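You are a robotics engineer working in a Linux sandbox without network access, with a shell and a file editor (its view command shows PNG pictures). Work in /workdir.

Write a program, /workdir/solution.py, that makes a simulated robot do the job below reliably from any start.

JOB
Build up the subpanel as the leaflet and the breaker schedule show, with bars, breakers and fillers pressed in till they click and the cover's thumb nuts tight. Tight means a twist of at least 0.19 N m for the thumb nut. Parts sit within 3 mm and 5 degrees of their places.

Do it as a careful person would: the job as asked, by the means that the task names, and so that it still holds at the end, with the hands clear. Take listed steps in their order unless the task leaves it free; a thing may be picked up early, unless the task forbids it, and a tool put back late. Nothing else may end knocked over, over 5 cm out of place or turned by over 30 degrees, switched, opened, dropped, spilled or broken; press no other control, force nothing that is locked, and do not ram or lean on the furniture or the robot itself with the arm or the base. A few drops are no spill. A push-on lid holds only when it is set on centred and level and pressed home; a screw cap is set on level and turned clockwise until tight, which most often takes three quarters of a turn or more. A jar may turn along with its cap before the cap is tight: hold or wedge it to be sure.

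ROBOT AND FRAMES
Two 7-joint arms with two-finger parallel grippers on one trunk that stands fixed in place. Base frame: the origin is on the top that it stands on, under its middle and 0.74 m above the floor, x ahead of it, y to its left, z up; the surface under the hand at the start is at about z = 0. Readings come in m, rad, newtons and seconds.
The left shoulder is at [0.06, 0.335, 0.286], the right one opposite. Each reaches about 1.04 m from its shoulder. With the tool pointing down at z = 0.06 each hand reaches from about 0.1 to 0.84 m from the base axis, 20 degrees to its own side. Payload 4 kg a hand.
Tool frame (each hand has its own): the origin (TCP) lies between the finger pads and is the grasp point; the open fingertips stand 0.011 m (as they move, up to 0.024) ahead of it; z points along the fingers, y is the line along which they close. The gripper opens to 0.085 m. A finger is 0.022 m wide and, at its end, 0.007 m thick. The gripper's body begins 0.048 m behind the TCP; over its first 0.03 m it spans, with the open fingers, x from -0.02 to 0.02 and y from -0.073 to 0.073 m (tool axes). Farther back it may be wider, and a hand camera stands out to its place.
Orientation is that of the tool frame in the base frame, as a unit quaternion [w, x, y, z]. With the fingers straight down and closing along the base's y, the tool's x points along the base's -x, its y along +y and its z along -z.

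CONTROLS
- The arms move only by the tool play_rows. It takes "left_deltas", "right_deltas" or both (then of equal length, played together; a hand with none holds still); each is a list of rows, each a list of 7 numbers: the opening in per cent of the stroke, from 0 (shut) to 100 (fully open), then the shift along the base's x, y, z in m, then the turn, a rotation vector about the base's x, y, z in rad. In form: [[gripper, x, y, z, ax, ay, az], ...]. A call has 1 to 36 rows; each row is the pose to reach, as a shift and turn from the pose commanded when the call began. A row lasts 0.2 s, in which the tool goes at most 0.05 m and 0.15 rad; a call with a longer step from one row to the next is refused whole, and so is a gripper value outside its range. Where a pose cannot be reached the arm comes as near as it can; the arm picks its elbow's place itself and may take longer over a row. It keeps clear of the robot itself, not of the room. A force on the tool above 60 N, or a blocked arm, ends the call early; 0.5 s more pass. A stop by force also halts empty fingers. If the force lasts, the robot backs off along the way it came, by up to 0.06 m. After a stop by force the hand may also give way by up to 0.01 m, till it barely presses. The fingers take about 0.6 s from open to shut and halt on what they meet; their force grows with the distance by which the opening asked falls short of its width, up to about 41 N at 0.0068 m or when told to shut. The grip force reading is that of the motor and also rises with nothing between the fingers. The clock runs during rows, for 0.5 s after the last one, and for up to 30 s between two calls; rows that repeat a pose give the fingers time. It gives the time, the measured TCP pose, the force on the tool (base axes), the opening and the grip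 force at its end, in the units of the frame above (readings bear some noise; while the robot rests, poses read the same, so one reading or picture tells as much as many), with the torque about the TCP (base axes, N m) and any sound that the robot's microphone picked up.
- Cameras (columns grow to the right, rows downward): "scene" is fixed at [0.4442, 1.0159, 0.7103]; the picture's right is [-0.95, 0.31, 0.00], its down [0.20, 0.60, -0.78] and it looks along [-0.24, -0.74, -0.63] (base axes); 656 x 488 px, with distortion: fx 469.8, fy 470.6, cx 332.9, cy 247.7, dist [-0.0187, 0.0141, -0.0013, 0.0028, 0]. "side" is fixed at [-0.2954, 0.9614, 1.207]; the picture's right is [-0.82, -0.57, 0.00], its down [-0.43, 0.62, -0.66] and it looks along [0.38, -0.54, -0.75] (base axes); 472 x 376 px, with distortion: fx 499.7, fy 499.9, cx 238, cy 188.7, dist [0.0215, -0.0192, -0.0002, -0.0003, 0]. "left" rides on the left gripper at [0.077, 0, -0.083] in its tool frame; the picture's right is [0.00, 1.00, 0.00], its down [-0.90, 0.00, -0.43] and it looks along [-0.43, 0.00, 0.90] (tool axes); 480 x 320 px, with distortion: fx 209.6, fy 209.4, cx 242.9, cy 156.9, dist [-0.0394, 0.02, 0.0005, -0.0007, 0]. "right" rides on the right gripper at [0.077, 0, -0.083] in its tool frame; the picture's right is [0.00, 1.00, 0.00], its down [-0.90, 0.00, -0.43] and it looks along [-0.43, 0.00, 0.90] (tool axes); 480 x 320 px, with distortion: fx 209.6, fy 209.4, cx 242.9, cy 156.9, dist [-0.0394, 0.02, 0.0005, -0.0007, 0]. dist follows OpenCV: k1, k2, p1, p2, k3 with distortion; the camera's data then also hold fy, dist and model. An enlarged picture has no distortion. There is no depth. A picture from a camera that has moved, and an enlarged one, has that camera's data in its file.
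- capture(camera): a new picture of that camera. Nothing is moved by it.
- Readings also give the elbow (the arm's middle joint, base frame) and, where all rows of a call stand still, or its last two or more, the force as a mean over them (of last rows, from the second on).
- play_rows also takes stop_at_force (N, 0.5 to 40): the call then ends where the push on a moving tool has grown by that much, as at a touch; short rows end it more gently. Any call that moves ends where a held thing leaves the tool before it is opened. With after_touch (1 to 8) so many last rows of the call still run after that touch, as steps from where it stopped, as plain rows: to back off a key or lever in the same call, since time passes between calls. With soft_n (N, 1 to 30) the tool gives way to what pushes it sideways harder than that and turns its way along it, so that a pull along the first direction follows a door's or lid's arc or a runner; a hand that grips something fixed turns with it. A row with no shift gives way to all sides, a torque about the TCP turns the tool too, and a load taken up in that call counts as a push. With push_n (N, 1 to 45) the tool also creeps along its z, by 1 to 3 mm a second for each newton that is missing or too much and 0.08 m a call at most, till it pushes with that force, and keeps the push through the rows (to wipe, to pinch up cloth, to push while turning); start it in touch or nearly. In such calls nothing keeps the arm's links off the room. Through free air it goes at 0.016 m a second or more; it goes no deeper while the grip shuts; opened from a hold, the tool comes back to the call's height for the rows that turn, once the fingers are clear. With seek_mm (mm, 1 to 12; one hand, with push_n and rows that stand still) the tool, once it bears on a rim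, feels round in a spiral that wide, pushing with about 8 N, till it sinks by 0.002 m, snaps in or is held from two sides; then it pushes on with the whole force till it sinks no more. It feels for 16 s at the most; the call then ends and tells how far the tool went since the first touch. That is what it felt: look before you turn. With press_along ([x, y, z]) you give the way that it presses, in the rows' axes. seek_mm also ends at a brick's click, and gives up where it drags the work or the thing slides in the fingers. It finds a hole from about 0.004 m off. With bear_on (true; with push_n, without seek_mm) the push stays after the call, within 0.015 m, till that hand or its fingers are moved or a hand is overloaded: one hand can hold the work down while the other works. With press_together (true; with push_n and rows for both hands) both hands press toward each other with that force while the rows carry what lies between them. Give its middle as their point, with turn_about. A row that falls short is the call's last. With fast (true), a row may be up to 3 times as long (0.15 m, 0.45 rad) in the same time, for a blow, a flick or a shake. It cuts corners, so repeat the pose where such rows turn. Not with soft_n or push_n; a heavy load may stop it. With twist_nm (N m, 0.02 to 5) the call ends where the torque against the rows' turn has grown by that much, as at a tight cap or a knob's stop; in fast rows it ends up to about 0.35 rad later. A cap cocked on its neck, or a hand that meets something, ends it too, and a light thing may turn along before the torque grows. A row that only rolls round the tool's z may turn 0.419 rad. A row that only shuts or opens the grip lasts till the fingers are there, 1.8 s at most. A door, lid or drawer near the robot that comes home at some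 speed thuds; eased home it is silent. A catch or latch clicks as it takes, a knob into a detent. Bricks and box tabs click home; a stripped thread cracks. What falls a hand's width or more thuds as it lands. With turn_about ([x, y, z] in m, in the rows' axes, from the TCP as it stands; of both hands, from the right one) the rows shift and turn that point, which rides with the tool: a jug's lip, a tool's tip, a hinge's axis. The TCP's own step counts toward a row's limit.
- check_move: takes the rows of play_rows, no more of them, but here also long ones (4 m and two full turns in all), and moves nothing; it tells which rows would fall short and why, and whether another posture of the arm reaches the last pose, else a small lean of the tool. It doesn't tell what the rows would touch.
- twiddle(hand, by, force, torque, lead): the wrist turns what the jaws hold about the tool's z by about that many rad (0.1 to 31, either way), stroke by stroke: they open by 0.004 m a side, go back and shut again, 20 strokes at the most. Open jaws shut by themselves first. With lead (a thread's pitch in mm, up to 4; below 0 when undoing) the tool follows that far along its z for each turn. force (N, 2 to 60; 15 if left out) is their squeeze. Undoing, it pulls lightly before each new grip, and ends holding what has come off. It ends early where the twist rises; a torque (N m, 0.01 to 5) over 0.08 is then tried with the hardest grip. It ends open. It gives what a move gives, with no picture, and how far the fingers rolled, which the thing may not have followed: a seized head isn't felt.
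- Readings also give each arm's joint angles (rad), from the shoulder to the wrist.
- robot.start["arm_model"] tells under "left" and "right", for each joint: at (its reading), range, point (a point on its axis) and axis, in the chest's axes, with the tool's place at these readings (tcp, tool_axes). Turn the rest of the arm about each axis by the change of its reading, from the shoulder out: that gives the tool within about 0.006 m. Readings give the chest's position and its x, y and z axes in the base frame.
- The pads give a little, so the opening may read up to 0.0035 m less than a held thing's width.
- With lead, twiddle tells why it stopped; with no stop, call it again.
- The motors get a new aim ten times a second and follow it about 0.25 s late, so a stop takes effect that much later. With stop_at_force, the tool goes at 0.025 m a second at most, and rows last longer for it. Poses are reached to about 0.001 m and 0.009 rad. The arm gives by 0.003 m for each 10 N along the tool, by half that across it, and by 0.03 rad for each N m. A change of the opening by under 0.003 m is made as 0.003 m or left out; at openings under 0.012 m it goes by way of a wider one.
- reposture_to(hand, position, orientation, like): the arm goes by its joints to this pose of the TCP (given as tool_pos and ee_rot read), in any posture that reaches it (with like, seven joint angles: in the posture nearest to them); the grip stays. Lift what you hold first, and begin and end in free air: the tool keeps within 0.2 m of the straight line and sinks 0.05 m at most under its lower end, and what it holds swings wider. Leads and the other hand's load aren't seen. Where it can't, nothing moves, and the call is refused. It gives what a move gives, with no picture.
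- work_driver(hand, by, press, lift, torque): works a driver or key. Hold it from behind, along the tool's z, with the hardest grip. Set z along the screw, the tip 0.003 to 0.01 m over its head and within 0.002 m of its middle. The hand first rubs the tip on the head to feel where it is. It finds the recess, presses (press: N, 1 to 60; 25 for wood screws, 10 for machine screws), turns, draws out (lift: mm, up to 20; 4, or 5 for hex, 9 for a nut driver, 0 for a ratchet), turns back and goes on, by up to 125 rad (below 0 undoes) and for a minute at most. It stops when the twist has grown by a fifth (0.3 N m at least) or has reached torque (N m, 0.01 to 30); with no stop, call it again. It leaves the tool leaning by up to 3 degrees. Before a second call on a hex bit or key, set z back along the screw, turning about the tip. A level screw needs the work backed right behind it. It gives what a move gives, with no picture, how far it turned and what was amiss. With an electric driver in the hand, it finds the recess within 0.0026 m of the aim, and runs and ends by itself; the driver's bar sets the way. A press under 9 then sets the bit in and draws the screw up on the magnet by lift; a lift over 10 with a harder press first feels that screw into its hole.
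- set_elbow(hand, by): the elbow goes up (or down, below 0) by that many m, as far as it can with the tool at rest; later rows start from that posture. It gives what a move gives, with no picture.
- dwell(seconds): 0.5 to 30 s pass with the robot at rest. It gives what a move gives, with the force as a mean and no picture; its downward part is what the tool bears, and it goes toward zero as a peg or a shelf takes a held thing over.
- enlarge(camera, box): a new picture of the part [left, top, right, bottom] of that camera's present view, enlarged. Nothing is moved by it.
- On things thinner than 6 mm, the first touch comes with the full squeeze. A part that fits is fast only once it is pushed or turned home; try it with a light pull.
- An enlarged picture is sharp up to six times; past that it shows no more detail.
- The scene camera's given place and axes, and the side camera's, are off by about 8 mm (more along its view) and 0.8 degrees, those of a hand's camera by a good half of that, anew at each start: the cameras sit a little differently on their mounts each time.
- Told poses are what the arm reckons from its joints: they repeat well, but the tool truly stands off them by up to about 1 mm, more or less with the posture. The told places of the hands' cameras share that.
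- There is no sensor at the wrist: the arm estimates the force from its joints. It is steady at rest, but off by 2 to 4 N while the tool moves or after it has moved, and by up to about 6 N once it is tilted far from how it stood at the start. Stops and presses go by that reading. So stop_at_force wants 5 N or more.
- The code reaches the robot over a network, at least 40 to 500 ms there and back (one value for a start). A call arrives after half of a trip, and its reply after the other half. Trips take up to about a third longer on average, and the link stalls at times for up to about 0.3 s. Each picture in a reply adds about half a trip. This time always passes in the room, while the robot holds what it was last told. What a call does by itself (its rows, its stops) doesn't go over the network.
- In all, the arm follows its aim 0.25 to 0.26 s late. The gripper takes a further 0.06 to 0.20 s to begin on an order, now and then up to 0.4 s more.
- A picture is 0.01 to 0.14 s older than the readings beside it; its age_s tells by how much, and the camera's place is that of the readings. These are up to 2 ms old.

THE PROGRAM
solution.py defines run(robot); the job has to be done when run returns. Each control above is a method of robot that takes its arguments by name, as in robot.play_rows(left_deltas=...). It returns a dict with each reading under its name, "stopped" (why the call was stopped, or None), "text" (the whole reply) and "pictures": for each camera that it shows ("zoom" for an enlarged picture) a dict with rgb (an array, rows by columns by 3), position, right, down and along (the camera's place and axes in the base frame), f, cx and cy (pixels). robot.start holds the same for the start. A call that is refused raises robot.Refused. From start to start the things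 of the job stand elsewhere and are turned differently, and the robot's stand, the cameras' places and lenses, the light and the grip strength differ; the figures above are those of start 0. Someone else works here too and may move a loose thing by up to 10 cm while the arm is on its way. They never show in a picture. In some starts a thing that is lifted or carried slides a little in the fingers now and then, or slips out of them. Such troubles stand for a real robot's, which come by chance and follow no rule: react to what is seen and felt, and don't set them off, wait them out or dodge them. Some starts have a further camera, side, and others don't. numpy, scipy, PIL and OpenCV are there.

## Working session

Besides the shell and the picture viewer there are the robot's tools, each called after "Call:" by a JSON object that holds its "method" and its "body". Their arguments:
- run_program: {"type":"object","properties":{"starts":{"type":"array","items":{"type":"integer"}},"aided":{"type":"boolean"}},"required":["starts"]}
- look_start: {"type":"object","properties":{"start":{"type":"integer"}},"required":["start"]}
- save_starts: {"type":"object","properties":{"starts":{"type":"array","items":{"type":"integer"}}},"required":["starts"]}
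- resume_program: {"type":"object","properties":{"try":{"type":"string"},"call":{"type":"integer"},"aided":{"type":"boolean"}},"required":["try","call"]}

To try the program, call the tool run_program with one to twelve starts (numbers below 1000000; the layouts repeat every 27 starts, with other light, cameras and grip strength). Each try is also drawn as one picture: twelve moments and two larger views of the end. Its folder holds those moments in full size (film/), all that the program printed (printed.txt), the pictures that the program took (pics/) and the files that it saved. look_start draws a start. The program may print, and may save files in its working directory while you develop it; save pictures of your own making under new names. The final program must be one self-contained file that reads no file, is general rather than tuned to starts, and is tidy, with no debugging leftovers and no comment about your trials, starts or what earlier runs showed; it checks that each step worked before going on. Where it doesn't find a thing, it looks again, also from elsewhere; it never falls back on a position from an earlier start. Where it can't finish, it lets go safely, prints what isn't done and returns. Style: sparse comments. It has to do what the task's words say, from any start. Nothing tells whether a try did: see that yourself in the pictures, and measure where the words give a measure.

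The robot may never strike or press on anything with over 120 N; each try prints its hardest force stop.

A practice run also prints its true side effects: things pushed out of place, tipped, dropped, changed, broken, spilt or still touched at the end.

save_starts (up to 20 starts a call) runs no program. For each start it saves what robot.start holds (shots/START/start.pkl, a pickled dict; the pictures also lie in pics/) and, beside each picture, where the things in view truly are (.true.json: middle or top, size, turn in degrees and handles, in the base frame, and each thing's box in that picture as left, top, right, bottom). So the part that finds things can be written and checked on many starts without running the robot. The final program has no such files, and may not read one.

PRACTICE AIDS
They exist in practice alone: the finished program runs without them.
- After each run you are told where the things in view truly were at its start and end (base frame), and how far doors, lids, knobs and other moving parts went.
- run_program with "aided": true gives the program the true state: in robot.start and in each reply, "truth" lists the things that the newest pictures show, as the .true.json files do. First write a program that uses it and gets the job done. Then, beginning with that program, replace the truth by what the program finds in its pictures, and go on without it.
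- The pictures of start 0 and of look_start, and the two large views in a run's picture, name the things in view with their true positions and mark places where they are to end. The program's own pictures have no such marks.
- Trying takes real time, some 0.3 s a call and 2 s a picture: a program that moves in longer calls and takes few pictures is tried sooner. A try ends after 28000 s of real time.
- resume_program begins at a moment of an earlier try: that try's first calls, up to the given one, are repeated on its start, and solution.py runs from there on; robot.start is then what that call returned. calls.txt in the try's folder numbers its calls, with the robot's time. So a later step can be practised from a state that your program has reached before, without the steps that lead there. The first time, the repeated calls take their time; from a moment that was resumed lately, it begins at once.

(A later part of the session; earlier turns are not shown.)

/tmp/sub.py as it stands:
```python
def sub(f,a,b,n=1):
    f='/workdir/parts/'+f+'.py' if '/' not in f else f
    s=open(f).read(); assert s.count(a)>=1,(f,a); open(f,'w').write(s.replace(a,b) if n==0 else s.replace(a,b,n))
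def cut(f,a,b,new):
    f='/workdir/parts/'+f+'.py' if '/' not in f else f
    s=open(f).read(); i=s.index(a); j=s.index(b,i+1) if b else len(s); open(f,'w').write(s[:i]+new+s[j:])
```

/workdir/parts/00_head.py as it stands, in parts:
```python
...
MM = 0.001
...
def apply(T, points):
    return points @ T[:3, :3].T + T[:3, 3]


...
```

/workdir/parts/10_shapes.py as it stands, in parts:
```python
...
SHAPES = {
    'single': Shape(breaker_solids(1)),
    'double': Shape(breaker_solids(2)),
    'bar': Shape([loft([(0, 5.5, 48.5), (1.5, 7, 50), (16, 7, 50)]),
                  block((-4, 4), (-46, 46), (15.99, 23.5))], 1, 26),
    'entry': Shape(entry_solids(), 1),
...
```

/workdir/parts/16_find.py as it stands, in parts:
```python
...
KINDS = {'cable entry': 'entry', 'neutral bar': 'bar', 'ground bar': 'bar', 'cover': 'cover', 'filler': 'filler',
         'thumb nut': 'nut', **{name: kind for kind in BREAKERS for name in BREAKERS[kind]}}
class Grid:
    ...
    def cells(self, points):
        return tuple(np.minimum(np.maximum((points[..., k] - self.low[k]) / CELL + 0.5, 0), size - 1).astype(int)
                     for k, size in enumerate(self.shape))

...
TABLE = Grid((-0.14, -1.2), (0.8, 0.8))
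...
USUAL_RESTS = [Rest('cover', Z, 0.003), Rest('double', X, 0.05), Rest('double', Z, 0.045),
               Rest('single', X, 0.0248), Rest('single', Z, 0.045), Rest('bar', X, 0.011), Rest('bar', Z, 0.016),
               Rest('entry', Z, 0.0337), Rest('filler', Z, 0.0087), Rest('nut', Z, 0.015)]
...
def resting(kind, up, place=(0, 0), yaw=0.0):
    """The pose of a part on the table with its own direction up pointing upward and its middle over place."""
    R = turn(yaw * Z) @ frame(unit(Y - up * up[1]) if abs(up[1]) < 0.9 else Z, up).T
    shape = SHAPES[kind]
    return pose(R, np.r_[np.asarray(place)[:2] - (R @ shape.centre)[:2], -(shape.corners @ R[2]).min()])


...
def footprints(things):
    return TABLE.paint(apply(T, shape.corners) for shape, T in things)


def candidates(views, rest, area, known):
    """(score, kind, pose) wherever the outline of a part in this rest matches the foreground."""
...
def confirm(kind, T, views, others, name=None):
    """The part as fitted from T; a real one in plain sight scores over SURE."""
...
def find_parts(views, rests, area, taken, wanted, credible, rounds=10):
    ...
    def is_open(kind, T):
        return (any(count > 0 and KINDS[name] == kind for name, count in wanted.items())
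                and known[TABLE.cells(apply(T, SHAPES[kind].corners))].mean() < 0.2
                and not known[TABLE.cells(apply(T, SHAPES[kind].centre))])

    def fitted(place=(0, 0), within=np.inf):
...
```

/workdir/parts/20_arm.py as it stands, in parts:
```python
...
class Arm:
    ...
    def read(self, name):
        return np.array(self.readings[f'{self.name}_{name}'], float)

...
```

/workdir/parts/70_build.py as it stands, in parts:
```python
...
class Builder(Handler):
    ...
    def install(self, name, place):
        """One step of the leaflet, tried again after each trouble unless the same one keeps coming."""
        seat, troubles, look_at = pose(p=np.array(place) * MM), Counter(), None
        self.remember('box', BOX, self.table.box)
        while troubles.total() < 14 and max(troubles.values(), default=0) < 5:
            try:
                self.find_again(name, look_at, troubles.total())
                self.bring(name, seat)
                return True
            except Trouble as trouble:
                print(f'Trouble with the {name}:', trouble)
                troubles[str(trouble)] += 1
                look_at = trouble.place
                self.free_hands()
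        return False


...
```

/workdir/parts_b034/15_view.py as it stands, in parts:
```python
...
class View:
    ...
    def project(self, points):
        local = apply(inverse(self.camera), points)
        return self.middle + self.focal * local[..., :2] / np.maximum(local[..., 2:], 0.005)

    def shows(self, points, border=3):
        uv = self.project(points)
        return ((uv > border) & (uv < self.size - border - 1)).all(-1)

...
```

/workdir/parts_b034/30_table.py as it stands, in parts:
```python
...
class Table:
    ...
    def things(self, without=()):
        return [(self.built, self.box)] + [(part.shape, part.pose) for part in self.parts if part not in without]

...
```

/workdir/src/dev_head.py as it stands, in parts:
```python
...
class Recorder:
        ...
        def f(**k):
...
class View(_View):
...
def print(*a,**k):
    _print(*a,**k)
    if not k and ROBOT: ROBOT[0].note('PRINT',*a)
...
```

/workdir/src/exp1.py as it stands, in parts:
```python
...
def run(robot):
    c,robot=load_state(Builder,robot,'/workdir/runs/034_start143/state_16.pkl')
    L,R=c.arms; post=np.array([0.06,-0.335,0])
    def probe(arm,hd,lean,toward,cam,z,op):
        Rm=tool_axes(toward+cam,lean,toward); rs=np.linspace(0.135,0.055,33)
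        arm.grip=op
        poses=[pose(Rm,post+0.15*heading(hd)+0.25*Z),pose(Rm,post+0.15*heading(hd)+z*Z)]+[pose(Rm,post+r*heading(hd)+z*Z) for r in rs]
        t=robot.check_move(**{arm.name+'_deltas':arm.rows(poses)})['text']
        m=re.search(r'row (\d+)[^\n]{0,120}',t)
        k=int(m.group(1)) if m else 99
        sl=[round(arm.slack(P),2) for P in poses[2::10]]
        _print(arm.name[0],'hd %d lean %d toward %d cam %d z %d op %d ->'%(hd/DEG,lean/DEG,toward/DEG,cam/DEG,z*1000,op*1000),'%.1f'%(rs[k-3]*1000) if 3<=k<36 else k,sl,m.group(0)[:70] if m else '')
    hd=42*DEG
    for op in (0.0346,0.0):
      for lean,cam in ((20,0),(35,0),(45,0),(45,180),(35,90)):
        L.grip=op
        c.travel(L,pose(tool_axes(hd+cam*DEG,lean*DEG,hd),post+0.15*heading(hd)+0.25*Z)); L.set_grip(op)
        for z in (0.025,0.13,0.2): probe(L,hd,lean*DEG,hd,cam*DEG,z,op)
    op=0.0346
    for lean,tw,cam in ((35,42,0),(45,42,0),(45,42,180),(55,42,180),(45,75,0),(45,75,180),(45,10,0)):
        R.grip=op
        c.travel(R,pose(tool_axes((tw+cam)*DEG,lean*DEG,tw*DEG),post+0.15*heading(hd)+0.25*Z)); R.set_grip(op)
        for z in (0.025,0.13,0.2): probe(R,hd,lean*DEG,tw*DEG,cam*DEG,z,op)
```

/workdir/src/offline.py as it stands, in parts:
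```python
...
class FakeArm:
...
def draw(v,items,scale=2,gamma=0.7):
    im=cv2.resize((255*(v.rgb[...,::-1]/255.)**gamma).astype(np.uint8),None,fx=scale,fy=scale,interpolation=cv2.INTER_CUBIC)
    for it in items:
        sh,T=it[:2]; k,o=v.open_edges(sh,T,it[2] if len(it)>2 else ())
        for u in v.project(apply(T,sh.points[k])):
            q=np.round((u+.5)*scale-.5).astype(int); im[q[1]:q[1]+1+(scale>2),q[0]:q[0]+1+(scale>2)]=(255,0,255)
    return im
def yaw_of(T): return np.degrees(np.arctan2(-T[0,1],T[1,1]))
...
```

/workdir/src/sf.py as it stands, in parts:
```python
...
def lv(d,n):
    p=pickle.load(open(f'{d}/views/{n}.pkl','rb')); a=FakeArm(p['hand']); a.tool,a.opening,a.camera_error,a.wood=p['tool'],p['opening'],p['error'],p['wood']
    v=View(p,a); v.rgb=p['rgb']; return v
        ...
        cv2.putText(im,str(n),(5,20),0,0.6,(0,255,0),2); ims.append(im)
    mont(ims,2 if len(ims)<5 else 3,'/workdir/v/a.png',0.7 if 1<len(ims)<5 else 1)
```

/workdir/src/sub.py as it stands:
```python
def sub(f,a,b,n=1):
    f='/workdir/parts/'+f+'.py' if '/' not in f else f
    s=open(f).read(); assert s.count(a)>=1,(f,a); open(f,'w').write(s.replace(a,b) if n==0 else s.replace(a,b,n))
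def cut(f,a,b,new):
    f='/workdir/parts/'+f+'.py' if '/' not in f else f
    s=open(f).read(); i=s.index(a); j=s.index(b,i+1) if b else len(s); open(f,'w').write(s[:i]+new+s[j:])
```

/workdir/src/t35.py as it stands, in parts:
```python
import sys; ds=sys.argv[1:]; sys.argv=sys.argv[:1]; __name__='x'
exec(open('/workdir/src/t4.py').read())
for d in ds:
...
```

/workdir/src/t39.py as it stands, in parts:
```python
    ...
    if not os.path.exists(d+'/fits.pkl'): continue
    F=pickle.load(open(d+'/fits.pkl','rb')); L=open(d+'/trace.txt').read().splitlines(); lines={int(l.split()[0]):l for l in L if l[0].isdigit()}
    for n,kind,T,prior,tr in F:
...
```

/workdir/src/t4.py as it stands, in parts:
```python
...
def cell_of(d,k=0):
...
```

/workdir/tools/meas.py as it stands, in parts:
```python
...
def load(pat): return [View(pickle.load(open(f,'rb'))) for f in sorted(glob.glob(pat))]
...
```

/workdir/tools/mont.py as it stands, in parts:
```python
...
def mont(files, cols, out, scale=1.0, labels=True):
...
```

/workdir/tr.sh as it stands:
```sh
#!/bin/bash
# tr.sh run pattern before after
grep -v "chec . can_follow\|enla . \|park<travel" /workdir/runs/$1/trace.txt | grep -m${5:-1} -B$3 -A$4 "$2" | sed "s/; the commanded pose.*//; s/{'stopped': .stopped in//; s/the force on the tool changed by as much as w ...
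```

```bash
cd /workdir; cat src/sf.py; cat > src/t37.py <<'E'
# why is a part not found: t37 run kind
import sys; args=sys.argv[1:]; sys.argv=sys.argv[:1]
exec(open('/workdir/src/t4.py').read().split('def dry')[0])
d='/workdir/runs/'+args[0]; c=cell_of(d,int(args[1])); tb=c.table
def view(n):
    p=pickle.load(open(f'{d}/views/{n}.pkl','rb')); f=FakeArm(p['hand']); f.tool,f.opening=p['tool'],p['opening']; v=View(p,f); v.arm=c.arms[p['hand']=='right']; v.n=n; return v
L=[l for l in open(d+'/trace.txt') if ' enla ' in l or 'STATE' in l]; L=L[:next((i for i,l in enumerate(L) if 'STATE' in l or 'remember' in l),len(L))]
V=[view(int(l.split()[0])) for l in L if 'look' in l]
T=resting('double',Z,(0.19,-0.04),0)
p=confirm('double',T,V,tb.things()); print(p.name,p.score,p.centre)
known=footprints(tb.things()); sh=SHAPES['double']
print('known',known[TABLE.cells(apply(T,sh.corners))].mean(),known[TABLE.cells(apply(T,sh.centre))])
C=candidates(V,USUAL_RESTS[2],tb.area,known)
for s,k,P in C[:12]: print(round(s,2),apply(P,sh.centre),yaw_of(P))
near=[v for v in V if v.shows(apply(T,sh.corners)).mean()>0.9]
ims=[]
for v in near[:12]:
    im=draw(v,[(sh,p.pose,tb.things())],1); u=v.project(p.centre).astype(int); a,b=max(0,u[1]-100),max(0,u[0]-120)
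    im=cv2.resize(im[a:a+200,b:b+240],(300,250)); cv2.putText(im,str(v.n),(5,20),0,0.6,(0,255,0),2); ims.append(im)
mont(ims,4,'/workdir/v/a.png',1)
E
OMP_NUM_THREADS=1 timeout 570 python3 src/t37.py 037_start179 0
```

```text
# show fits: sf.py rundir call [call...]
exec(open('/workdir/src/offline.py').read())
def lv(d,n):
    p=pickle.load(open(f'{d}/views/{n}.pkl','rb')); a=FakeArm(p['hand']); a.tool,a.opening,a.camera_error,a.wood=p['tool'],p['opening'],p['error'],p['wood']
    v=View(p,a); v.rgb=p['rgb']; return v
if __name__=='__main__':
    d=sys.argv[1]; F=pickle.load(open(d+'/fits.pkl','rb')); ims=[]
    for n in map(int,sys.argv[2:]):
        v=lv(d,n); im=draw(v,[(BOX if k=='box' else SHAPES[k],T) for m,k,T,*_ in F if m==n],2 if len(sys.argv)<7 else 1)
        cv2.putText(im,str(n),(5,20),0,0.6,(0,255,0),2); ims.append(im)
    mont(ims,2 if len(ims)<5 else 3,'/workdir/v/a.png',0.7 if 1<len(ims)<5 else 1)
60 A breaker 1.5798719180370333 [ 0.19 -0.04  0.04]
known 0.2857142857142857 0
0.99 [ 0.19 -0.04  0.04] -0.0
0.86 [ 0.2  -0.05  0.04] 89.99999999998435
0.86 [ 0.2  -0.03  0.04] 89.99999999998435
0.8 [ 0.2  -0.04  0.04] 140.0000000000156
0.79 [ 0.2  -0.04  0.04] 39.99999999999219
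0.74 [ 0.4  -0.11  0.04] 39.99999999999219
0.74 [ 0.43 -0.05  0.04] 99.99999999998703
0.73 [ 0.39 -0.11  0.04] 39.99999999999219
0.72 [ 0.21 -0.04  0.04] -0.0
0.72 [ 0.39 -0.11  0.04] -0.0
0.71 [ 0.43 -0.05  0.04] 59.999999999986215
0.69 [ 0.21 -0.01  0.04] 119.99999999999805
```

View /workdir/v/a.png

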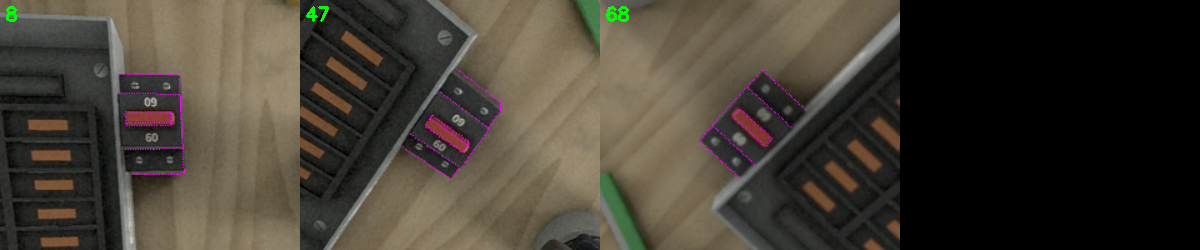

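```bash
cd /workdir; python3 - <<'E'
exec(open('/workdir/src/sub.py').read())
sub('16_find',"""        return (any(count > 0 and KINDS[name] == kind for name, count in wanted.items())
                and known[TABLE.cells(apply(T, SHAPES[kind].corners))].mean() < 0.2
                and not known[TABLE.cells(apply(T, SHAPES[kind].centre))])
""","""        corners, centre = SHAPES[kind].corners, SHAPES[kind].centre
        return (any(count > 0 and KINDS[name] == kind for name, count in wanted.items())
                and known[TABLE.cells(apply(T, corners - 4 * MM * np.sign(corners - centre)))].mean() < 0.2
                and not known[TABLE.cells(apply(T, centre))])
""")
E
./tr.sh 037_start176 "tamp" 22 60
```

```text
 STATE 14 at call 623
 STEP 14 filler
624 1346s play l travel<view_from<look p[331.8 121.2 309.2] F[ 1. 0. -2.] w35.9 
625 1348s play l set_grip<view_from<look p[331.8 121.2 309.1] F[ 1. 1. -2.] w85.3 
 choose ('filler', array([ 0.48, -0.33, 0.01]), 'seat', 'right')
628 1358s play r travel<reach<pick p[ 485.3 -326.5 132.9] F[-2. -0. 0.] w38.9 
 sight filler [-0.5 -0. 0.1 0. 0. 0. ] score 1.63 true-est [-0.6 -0.7 1.5] z0.012 tilt 0 yaw -70.0
631 1361s play r pick<bring<install p[ 484.3 -325.1 101.7] F[-2. -1. -0.] w38.9 
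632 1364s play r feel<pick<bring p[ 483.9 -324.8 32. ] F[-2. 0. -0.] w38.9 
633 1366s play r set_grip<close<pick p[ 485. -324.7 31.9] F[-2. -0. -0.] w30.0 
634 1367s play r rise<pick<bring p[ 484.1 -324.9 132.3] F[-2. 1. -2.] w30.0 
635 1372s play r travel<reach<lower p[281.9 184.1 134.8] F[-0. -0. 0.] w30.0 
 load moved [ 1.3 1.2 -0.1 -0. 0.1 0.7] True true-est [-1.2 -0.2 1.6] z0.115 tilt 1 yaw 89.0
 box moved [-0.1 0.3 -0. -0. -0. -0.2] support 0.73
639 1376s play r lower<seat<bring p[281.5 183.2 135. ] F[-1. 0. -0.] w30.0 
640 1378s play r feel<lower<seat p[280.5 182.8 97.7] F[-2. -0. -1.] w30.0 
641 1380s play r feel<lower<seat p[281.4 183.1 91.8] F[-3. -2. 2.] w30.0 
642 1382s play r press<press_home<lower p[281.7 182.7 90.5] F[ -7. -13. 34.] w30.0 {'heard': 'snap, pop'}
643 1385s play r press<press_home<lower p[281.7 182.8 90.2] F[ -8. -18. 45.] w30.0 
 lower True gap 0.1
644 1387s play r set_grip<let_go<seat p[281.7 182.5 90.1] F[-1. 0. -1.] w35.9 
645 1388s play r rise<seat<bring p[281.1 182.5 164.1] F[-2. 0. -1.] w35.9 
647 1399s play l travel<reach<tamp p[280.1 185.2 166.7] F[1. 1. 0.] w0.0 
 box moved [-0.5 0.4 0.3 -0. -0. -0.2] support 0.55
650 1403s play l tamp<secure<seat p[281.3 185.7 136.4] F[0. 1. 0.] w0.0 
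651 1405s play l feel<tamp<secure p[280. 185.4 106.8] F[0. 1. 0.] w0.0 
652 1408s play l press<press_home<tamp p[281.3 184.1 105.5] F[-2. 6. 35.] w0.0 
653 1410s play l press<press_home<tamp p[281.3 184.1 105.5] F[-3. 8. 47.] w0.0 
654 1411s play l rise<tamp<secure p[279.7 184.9 149.7] F[ 1. 0. -0.] w0.0 
655 1415s play l travel<reach<tamp p[281.2 159.7 161. ] F[ 1. 2. -0.] w18.1 
 box moved [-0.1 0.2 -0.2 0. 0. -0.1] support 0.63
658 1419s play l tamp<secure<seat p[279.8 160.5 130.6] F[0. 0. 1.] w18.1 
659 1421s play l feel<tamp<secure p[280. 159.7 99.7] F[0. 1. 0.] w18.1 
660 1424s play l press<press_home<tamp p[281.1 159.8 98.9] F[-5. 4. 34.] w16.0 
661 1426s play l press<press_home<tamp p[281.3 159.7 98.9] F[-6. 5. 44.] w16.4 
662 1427s play l rise<tamp<secure p[280.2 159.5 138.5] F[ 0. 0. -1.] w18.1 row 3 (left hand): the held thing left the tool
 PRINT Trouble: the left arm was stopped: stopped in row 3 (left hand): the held thing left the tool
663 1433s play l travel<reach<tamp p[280.1 159.8 160.5] F[ 1. 2. -1.] w18.1 
 box moved [ 0.2 -0.5 -0.3 -0. 0. 0. ] support 0.59
666 1436s play l tamp<secure<seat p[280.6 160. 129.6] F[0. 1. 0.] w18.1 
667 1438s play l feel<tamp<secure p[281.1 159.8 101.1] F[2. 1. 1.] w18.1 
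668 1441s play l press<press_home<tamp p[281.7 159.7 98.9] F[-2. 5. 34.] w18.9 
669 1444s play l press<press_home<tamp p[281.2 159.5 99. ] F[-4. 8. 50.] w17.2 
670 1445s play l rise<tamp<secure p[280.4 159.9 123.7] F[ 1. 0. -2.] w13.7 row 3 (left hand): the held thing left the tool
 PRINT Trouble: the left arm was stopped: stopped in row 3 (left hand): the held thing left the tool
671 1450s play l travel<reach<tamp p[280. 121.2 160. ] F[ 0. 2. -0.] w18.5 
 box moved [ 0. 0.5 0.3 -0. -0. -0.1] support 0.60
674 1454s play l tamp<secure<seat p[280.3 122. 130.1] F[1. 1. 1.] w18.5 
675 1456s play l feel<tamp<secure p[280.2 122.6 100.7] F[-0. 1. 1.] w18.5 
676 1458s play l press<press_home<tamp p[281. 122.7 99.4] F[-4. 4. 36.] w16.0 
677 1461s play l press<press_home<tamp p[281.1 122.7 99.4] F[-5. 6. 45.] w16.0 
678 1462s play l rise<tamp<secure p[280.6 122.4 132.1] F[-0. 1. -2.] w17.6 row 3 (left hand): the held thing left the tool
 PRINT Trouble: the left arm was stopped: stopped in row 3 (left hand): the held thing left the tool
679 1467s play l travel<reach<tamp p[279.9 121.9 160.5] F[ 0. 1. -2.] w17.6 
680 1468s play l untwist<travel<reach p[279.6 122.5 239.4] F[ 0. 0. -2.] w17.6 
681 1472s repo l reposture<untwist<travel p[280.7 121.8 240.2] F[ 1. 2. -1.] w17.6 
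682 1473s play l untwist<travel<reach p[279.9 121.7 160.2] F[ 0. 1. -0.] w17.6 
 box moved [-0.2 -0.7 -0.2 -0. 0. 0.1] support 0.62
685 1477s play l tamp<secure<seat p[280.2 121.9 130.2] F[0. 0. 0.] w17.6 
686 1478s play l feel<tamp<secure p[279.4 121.7 100.3] F[1. 0. 1.] w17.6 
687 1481s play l press<press_home<tamp p[280.3 121.4 99. ] F[-3. 4. 35.] w18.9 
688 1484s play l press<press_home<tamp p[280.3 121.3 99.1] F[-5. 6. 49.] w17.6 
689 1485s play l rise<tamp<secure p[279.5 121.4 131.2] F[ 1. -0. -2.] w18.1 row 3 (left hand): the held thing left the tool
 PRINT Trouble: the left arm was stopped: stopped in row 3 (left hand): the held thing left the tool
690 1491s play l travel<reach<tamp p[358.6 170.8 161.2] F[-0. -1. -0.] w18.1 
 box moved [-0.1 0.9 -0. -0. -0. -0.1] support 0.59
693 1494s play l tamp<secure<seat p[358.2 172.6 129.6] F[1. 1. 1.] w18.1 
694 1496s play l feel<tamp<secure p[358.4 172.8 100.4] F[1. 1. 1.] w18.1 
695 1499s play l press<press_home<tamp p[358.6 172.5 99.3] F[-6. 4. 37.] w15.5 
696 1501s play l press<press_home<tamp p[358.8 172.5 99.2] F[-7. 5. 45.] w15.5 
697 1502s play l rise<tamp<secure p[358.5 173. 132.4] F[ 2. 1. -1.] w18.1 row 3 (left hand): the held thing left the tool
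 PRINT Trouble: the left arm was stopped: stopped in row 3 (left hand): the held thing left the tool
698 1508s play l travel<reach<tamp p[358.4 172.2 160.8] F[ 1. 1. -1.] w18.1 
 box moved [-0. 0.1 -0.1 -0. 0. -0.1] support 0.58
701 1511s play l tamp<secure<seat p[359. 172.7 129.1] F[ 1. 0. -0.] w18.1 
702 1513s play l feel<tamp<secure p[358.4 172.6 100.5] F[1. 1. 1.] w18.1 
703 1515s play l press<press_home<tamp p[359.5 172.2 99.1] F[-2. 5. 36.] w16.4 
704 1518s play l press<press_home<tamp p[359.8 172.2 99. ] F[-4. 6. 46.] w17.2 
705 1519s play l rise<tamp<secure p[357.9 172. 136.4] F[ 0. 1. -2.] w18.9 row 3 (left hand): the held thing left the tool
 PRINT Trouble: the left arm was stopped: stopped in row 3 (left hand): the held thing left the tool
706 1524s play l travel<reach<tamp p[357.7 134.2 159.8] F[ 0. 1. -0.] w18.9 
 box moved [ 0.2 -0.2 -0. -0. -0. -0. ] support 0.54
709 1527s play l tamp<secure<seat p[358.6 134.6 130.7] F[ 2. 1. -0.] w18.9 
```

```bash
cd /workdir; ./tr.sh 037_start176 "^709" 0 50 | cut -c1-140; grep -n "heard" runs/037_start176/trace.txt | cut -c1-150; for r in 171 177; do echo == $r;  ./tr.sh 037_start$r "tamp" 10 22 | cut -c1-140; done
```

```text
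709 1527s play l tamp<secure<seat p[358.6 134.6 130.7] F[ 2. 1. -0.] w18.9 
710 1530s play l feel<tamp<secure p[358.3 134. 100.1] F[1. 0. 1.] w18.9 
711 1532s play l press<press_home<tamp p[360.3 133.4 99.1] F[-3. 5. 35.] w17.2 
712 1535s play l press<press_home<tamp p[360.5 133.4 99. ] F[-4. 6. 46.] w17.6 
713 1536s play l rise<tamp<secure p[358.6 134.4 136.2] F[ 1. 1. -1.] w16.4 row 3 (left hand): the held thing left the tool
 PRINT Trouble: the left arm was stopped: stopped in row 3 (left hand): the held thing left the tool
714 1541s play l travel<reach<tamp p[358.2 134.3 160.3] F[ 1. 1. -1.] w16.4 
 box moved [ 0.4 0.2 -0.1 -0. 0. 0.1] support 0.63
717 1545s play l tamp<secure<seat p[358. 133.9 129.4] F[ 1. 2. -0.] w16.4 
718 1547s play l feel<tamp<secure p[359.4 134.1 100.1] F[ 1. 1. -0.] w16.4 
719 1549s play l press<press_home<tamp p[360.2 133.7 99. ] F[-4. 4. 34.] w17.6 
720 1552s play l press<press_home<tamp p[360.4 133.7 99. ] F[-5. 8. 46.] w18.5 
721 1553s play l rise<tamp<secure p[358.9 134. 141.2] F[ 1. 2. -2.] w16.4 
722 1558s play l travel<reach<tamp p[280.3 85.3 159.4] F[ 1. 1. -2.] w16.4 
 box moved [-0.1 -0.3 0.3 -0. -0. -0. ] support 0.60
725 1561s play l tamp<secure<seat p[279.8 84.2 130.3] F[2. 1. 0.] w16.4 
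726 1563s play l feel<tamp<secure p[280.1 83.4 100. ] F[ 1. 1. -0.] w16.4 
727 1566s play l press<press_home<tamp p[281. 83.1 99. ] F[-4. 4. 34.] w17.6 
728 1568s play l press<press_home<tamp p[281.3 83.1 98.9] F[-5. 6. 44.] w18.5 
729 1569s play l rise<tamp<secure p[280.5 83.9 141.8] F[ 2. 0. -2.] w16.4 
730 1570s play l travel<reach<tamp p[358.9 109. 160.5] F[ 0. 0. -0.] w16.4 
 box moved [-0.4 -0. -0.2 -0. -0. -0. ] support 0.60
733 1573s play l tamp<secure<seat p[357. 108.3 129.5] F[ 2. 2. -1.] w16.4 
734 1575s play l feel<tamp<secure p[357.7 108.7 100.7] F[0. 1. 1.] w16.4 
735 1578s play l press<press_home<tamp p[359.6 107.4 99.1] F[-6. 6. 36.] w18.1 
736 1580s play l press<press_home<tamp p[359.8 107.4 99.1] F[-6. 8. 46.] w18.5 
737 1581s play l rise<tamp<secure p[357.8 108.2 141. ] F[ 1. 2. -2.] w16.4 
738 1587s play l travel<reach<tamp p[279.6 58.9 159. ] F[ 1. 0. -1.] w16.4 
 box moved [ 0.8 0.2 0.1 -0. 0. 0.1] support 0.67
741 1590s play l tamp<secure<seat p[280.3 58.9 130. ] F[ 1. 0. -0.] w16.4 
742 1592s play l feel<tamp<secure p[280.3 58.6 100.2] F[-0. 0. 0.] w16.4 
743 1594s play l press<press_home<tamp p[280.9 58.2 99. ] F[-2. 6. 35.] w17.2 {'heard': 'snap'}
744 1595s play l rise<tamp<secure p[280.2 58.8 145.2] F[ 2. 0. -2.] w16.4 
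 secure True {'snap': 2, 'pop': 1}
 STATE 15 at call 744
 STEP 15 thumb nut
745 1598s play l travel<view_from<look p[331.2 120.7 308.7] F[ 0. -0. -2.] w16.4 
746 1600s play l set_grip<view_from<look p[331.2 120.7 308.9] F[ 1. 0. -1.] w84.8 
 choose ('thumb nut', array([ 0.2 , -0.06, 0.01]), 'seat', 'left')
748 1604s play l travel<reach<pick p[197.1 -63.3 127.7] F[ 1. 1. -0.] w35.3 
 sight thumb nut [-1.6 1.4 -0.1 -0. -0. -0. ] score 1.65 true-est [ 0.9 -1.7 1.2] z0.008 tilt 0 yaw -93.0
751 1606s play l pick<bring<install p[196.3 -62.3 98.1] F[-0. 2. 0.] w35.3 
752 1610s play l feel<pick<bring p[196.2 -62.7 27.8] F[1. 0. 0.] w35.3 
753 1611s play l set_grip<close<pick p[196.5 -62.5 28. ] F[-0. 1. -0.] w26.0 
754 1613s play l rise<pick<bring p[196.6 -62.5 128.4] F[ 1. 1. -2.] w26.0 
755 1620s play l travel<reach<lower p[320.4 243.3 137.6] F[ 0. 1. -0.] w26.0 
 load moved [ 0.2 -0.2 -0.6 -0. -0. -0. ] True true-est [0.7 0. 0.8] z0.118 tilt 1 yaw 116.0
 box moved [-1.5 -1.1 -0.2 -0. -0. -0. ] support 0.56
759 1623s play l lower<seat<bring p[320.7 242.1 137.9] F[1. 1. 0.] w26.0 
760 1625s play l feel<lower<seat p[319.6 241.4 99.7] F[-0. -1. 1.] w26.0 
761 1627s play l feel<lower<seat p[319.5 241.2 97.8] F[1. 0. 1.] w26.0 row 4 (left hand): TOUCH
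199:176 437s play l press<press_home<lower p[343.6 218.4  43.3] F[-5.  2. 35.] w8.0 {'heard': 'snap'}
238:207 501s play r press<press_home<lower p[343.7  22.1  43.3] F[-7. -9. 35.] w8.0 {'heard': 'snap'}
284:243 577s play l press<press_home<lower p[358.7 172.3  82.5] F[-5.  5. 32.] w39.9 {'heard': 'snap'}
350:296 674s play l press<press_home<lower p[358.7 133.4  82.6] F[-5.  2. 34.] w39.9 {'heard': 'snap'}
419:352 794s play l press<press_home<lower p[358.8 108.1  82.7] F[-6.  3. 33.] w39.9 {'heard': 'snap'}
464:387 865s play l press<press_home<lower p[358.9  81.9  82.6] F[-7.  4. 35.] w39.9 {'heard': 'snap'}
514:427 953s play l press<press_home<lower p[281.  159.6  82.6] F[-2.  7. 35.] w39.9 {'heard': 'snap'}
563:466 1026s play r press<press_home<lower p[281.  119.9  82.8] F[ -6. -15.  34.] w39.9 {'heard': 'snap'}
609:502 1098s play l press<press_home<lower p[281.   82.6  82.6] F[-6.  6. 33.] w39.9 {'heard': 'snap'}
675:554 1207s play r press<press_home<lower p[280.8  55.9  82.7] F[-6. -9. 33.] w39.9 {'heard': 'snap'}
760:621 1334s play l press<press_home<lower p[359.5  56.9  90.1] F[-4.  6. 34.] w30.0 {'heard': 'snap'}
788:642 1382s play r press<press_home<lower p[281.7 182.7  90.5] F[ -7. -13.  34.] w30.0 {'heard': 'snap, pop'}
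909:743 1594s play l press<press_home<tamp p[280.9  58.2  99. ] F[-2.  6. 35.] w17.2 {'heard': 'snap'}
== 171
268 608s play r travel<reach<lower p[ 343.3 -378.1 139.7] F[-0. 1. 1.] w7.9 
 load moved [ 0.2 -1.4 -0.2 -0. 0.2 -0.2] True true-est [-0.4 -1. -0.2] z0.111 tilt 0 yaw -90.0
 box moved [-0.4 0. 0.1 0. 0. -0. ] support 0.73
272 612s play r lower<seat<bring p[ 342.6 -378.4 140.4] F[-0. 0. 0.] w7.9 
273 617s play r feel<lower<seat p[ 343. -378.1 49.5] F[-0. 0. 2.] w7.9 
274 618s play r feel<lower<seat p[ 343.4 -378.2 44.6] F[1. 2. 7.] w7.9 
275 621s play r press<press_home<lower p[ 343.8 -378. 43.2] F[-2. 3. 35.] w7.9 {'heard': 'snap'}
 lower True gap 0.4
276 623s play r set_grip<let_go<seat p[ 343.4 -378.2 44.3] F[0. 0. 1.] w14.0 {'heard': 'pop'}
277 624s play r rise<seat<bring p[ 342.2 -379.2 131.7] F[ 0. 0. -0.] w14.0 
278 628s play r travel<reach<tamp p[ 320.2 -377. 110.1] F[-0. -0. 1.] w0.0 
 box moved [-0.3 0.3 0.3 -0. 0. 0.1] support 0.65
281 631s play r tamp<secure<seat p[ 320.2 -376.8 80.6] F[-0. 0. 2.] w0.0 
282 634s play r feel<tamp<secure p[ 319.3 -376.7 52.2] F[-1. 1. 4.] w0.0 row 6 (right hand): TOUCH
283 636s play r press<press_home<tamp p[ 319.6 -376.7 50.8] F[-5. 2. 36.] w0.0 {'heard': 'snap'}
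284 638s play r rise<tamp<secure p[ 319.6 -376.4 98.9] F[ 1. 0. -1.] w0.0 
 secure True {'snap': 2, 'pop': 1}
 STATE 4 at call 284
 STEP 4 60 A breaker
285 641s play r travel<view_from<look p[ 313. -247. 306.9] F[-0. 0. 1.] w0.0 
286 642s play r set_grip<view_from<look p[ 312.8 -247.1 306.7] F[-1. 0. 1.] w85.1 
 choose ('60 A breaker', array([ 0.56, -0.71, 0.03]), 'set down', 'right')
288 651s play r travel<reach<pick p[ 554.6 -700.7 131.3] F[-1. 1. 2.] w85.1 
 sight 60 A breaker [-0.6 -0.2 -0.4 -0. -0. -0. ] score 1.76 true-est [ 0.7 -0.5 0.7] z0.025 tilt 90 yaw 134.0
291 653s play r pick<bring<install p[ 554.5 -700.8 100.8] F[-0. 1. 3.] w85.1 
292 656s play r feel<pick<bring p[ 553.6 -700.5 30.7] F[-1. 1. 2.] w85.1 
293 658s play r set_grip<close<pick p[ 553.5 -700.6 31.2] F[-1. 1. 3.] w76.0 
294 660s play r rise<pick<bring p[ 553.6 -700.4 131.4] F[-1. 0. -2.] w76.0 
295 666s play r travel<reach<set_down p[232.5 6. 131.4] F[-0. 0. -0.] w76.0 
 load moved [ 0.2 -0.6 0.8 -0. 0.1 -0.1] True true-est [ 0.8 -1. 0.4] z0.125 tilt 90 yaw -167.0
298 668s play r set_down<bring<install p[233. 6.7 102.1] F[-1. 0. -0.] w76.0 
299 672s play r feel<set_down<bring p[232.8 5. 35.1] F[-0. 1. 0.] w76.0 
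300 673s play r feel<set_down<bring p[232.2 6.8 31.6] F[0. 0. 1.] w76.0 
== 177
371 773s play l feel<lower<seat p[ 359.3 -286.6 92.8] F[ 0. -1. -1.] w39.9 {'head pan, tilt': [-0.513, 1.072]}
372 774s play l feel<lower<seat p[ 359. -287.4 87.3] F[0. 1. 5.] w39.9 {'head pan, tilt': [-0.513, 1.072], 'heard': 'pop'}
373 777s play l press<press_home<lower p[ 358.8 -287.2 86. ] F[-8. 16. 35.] w39.9 {'head pan, tilt': [-0.513, 1.072], 'heard': 'snap'}
374 779s play l press<press_home<lower p[ 358.8 -287.2 85.8] F[-8. 20. 44.] w39.9 {'head pan, tilt': [-0.513, 1.072]}
 lower True gap 0.5
375 781s play l set_grip<let_go<seat p[ 358.8 -287.1 85.7] F[ 2. -1. 2.] w45.9 {'head pan, tilt': [-0.513, 1.072]}
376 783s play l rise<seat<bring p[ 358.3 -287.5 153.5] F[ 2. -2. 1.] w45.9 {'head pan, tilt': [-0.513, 1.072]}
378 790s play l untwist<travel<park p[118.1 654.6 299.9] F[ 0. -2. 2.] w45.9 {'head pan, tilt': [-0.513, 1.072]}
379 795s repo l reposture<untwist<travel p[117.2 655.2 300. ] F[-0. -1. 1.] w45.9 {'head pan, tilt': [-0.513, 1.072]}
380 796s play l untwist<travel<park p[117. 655.2 299.7] F[-0. -2. 0.] w45.9 {'head pan, tilt': [-0.513, 1.072]}
381 799s play r travel<reach<tamp p[ 359.6 -293.1 158.8] F[ 0. -2. 0.] w18.0 {'head pan, tilt': [-0.513, 1.072]}
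 box moved [ 0. 0.1 0.2 0. -0. -0. ] support 0.74
384 802s play r tamp<secure<seat p[ 360.1 -294.5 129.1] F[-1. 1. 2.] w18.0 {'head pan, tilt': [-0.513, 1.072]}
385 804s play r feel<tamp<secure p[ 360.2 -294. 99.3] F[ 0. -2. 3.] w18.0 {'head pan, tilt': [-0.513, 1.072]}
386 806s play r press<press_home<tamp p[ 360.1 -294.1 99.1] F[-6. -2. 36.] w16.8 {'head pan, tilt': [-0.513, 1.072]}
387 809s play r press<press_home<tamp p[ 360.3 -294.1 99.1] F[-8. -2. 46.] w16.8 {'head pan, tilt': [-0.513, 1.072]}
388 810s play r rise<tamp<secure p[ 360.4 -293.5 142.3] F[ 1. -0. -1.] w17.7 {'head pan, tilt': [-0.513, 1.072]}
389 816s play r travel<reach<tamp p[ 360. -268.3 159.2] F[-1. -1. 1.] w17.7 {'head pan, tilt': [-0.513, 1.072]}
 box moved [ 0.1 0.7 0.1 0. -0. -0. ] support 0.69
392 822s play r tamp<secure<seat p[ 359.6 -267.9 129.3] F[1. 1. 1.] w17.7 {'head pan, tilt': [-0.513, 1.072]}
393 824s play r feel<tamp<secure p[ 360.9 -267.8 99.2] F[1. 0. 1.] w17.7 {'head pan, tilt': [-0.513, 1.072]}
394 826s play r press<press_home<tamp p[ 361.4 -267.6 99.1] F[-4. -4. 36.] w18.3 {'head pan, tilt': [-0.513, 1.072], 'heard': 'snap'}
395 828s play r rise<tamp<secure p[ 360.6 -267.8 147. ] F[ 1. 0. -2.] w17.7 {'head pan, tilt': [-0.513, 1.072]}
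 secure True {'pop': 1, 'snap': 2}
 STATE 7 at call 395
 STEP 7 10 A breaker
396 831s play r travel<view_from<look p[ 314.3 -247.9 306.6] F[ 0. 1. -0.] w17.7 {'head pan, tilt': [-0.513, 1.072]}
397 832s play r set_grip<view_from<look p[ 314.3 -247.8 306.4] F[ 0. 1. -0.] w85.2 {'head pan, tilt': [-0.513, 1.072]}
 choose ('10 A breaker', array([ 0.3 , -0.6 , 0.01]), 'set down', 'right')
399 841s play r travel<reach<pick p[ 328.5 -581.7 129.3] F[2. 2. 2.] w85.2 {'head pan, tilt': [-0.513, 1.072]}
400 842s play r travel<reach<pick p[ 301.3 -598.1 121. ] F[ 2. -1. 0.] w85.2 {'head pan, tilt': [-0.513, 1.072]}
 sight 10 A breaker [-0.5 0.2 -0.3 -0.1 -0. 0.7] score 1.71 true-est [-0.3 0.8 0.3] z0.012 tilt 90 yaw 64.0
403 844s play r pick<bring<install p[ 299.5 -596.6 90.8] F[1. 0. 2.] w85.2 {'head pan, tilt': [-0.513, 1.072]}
```

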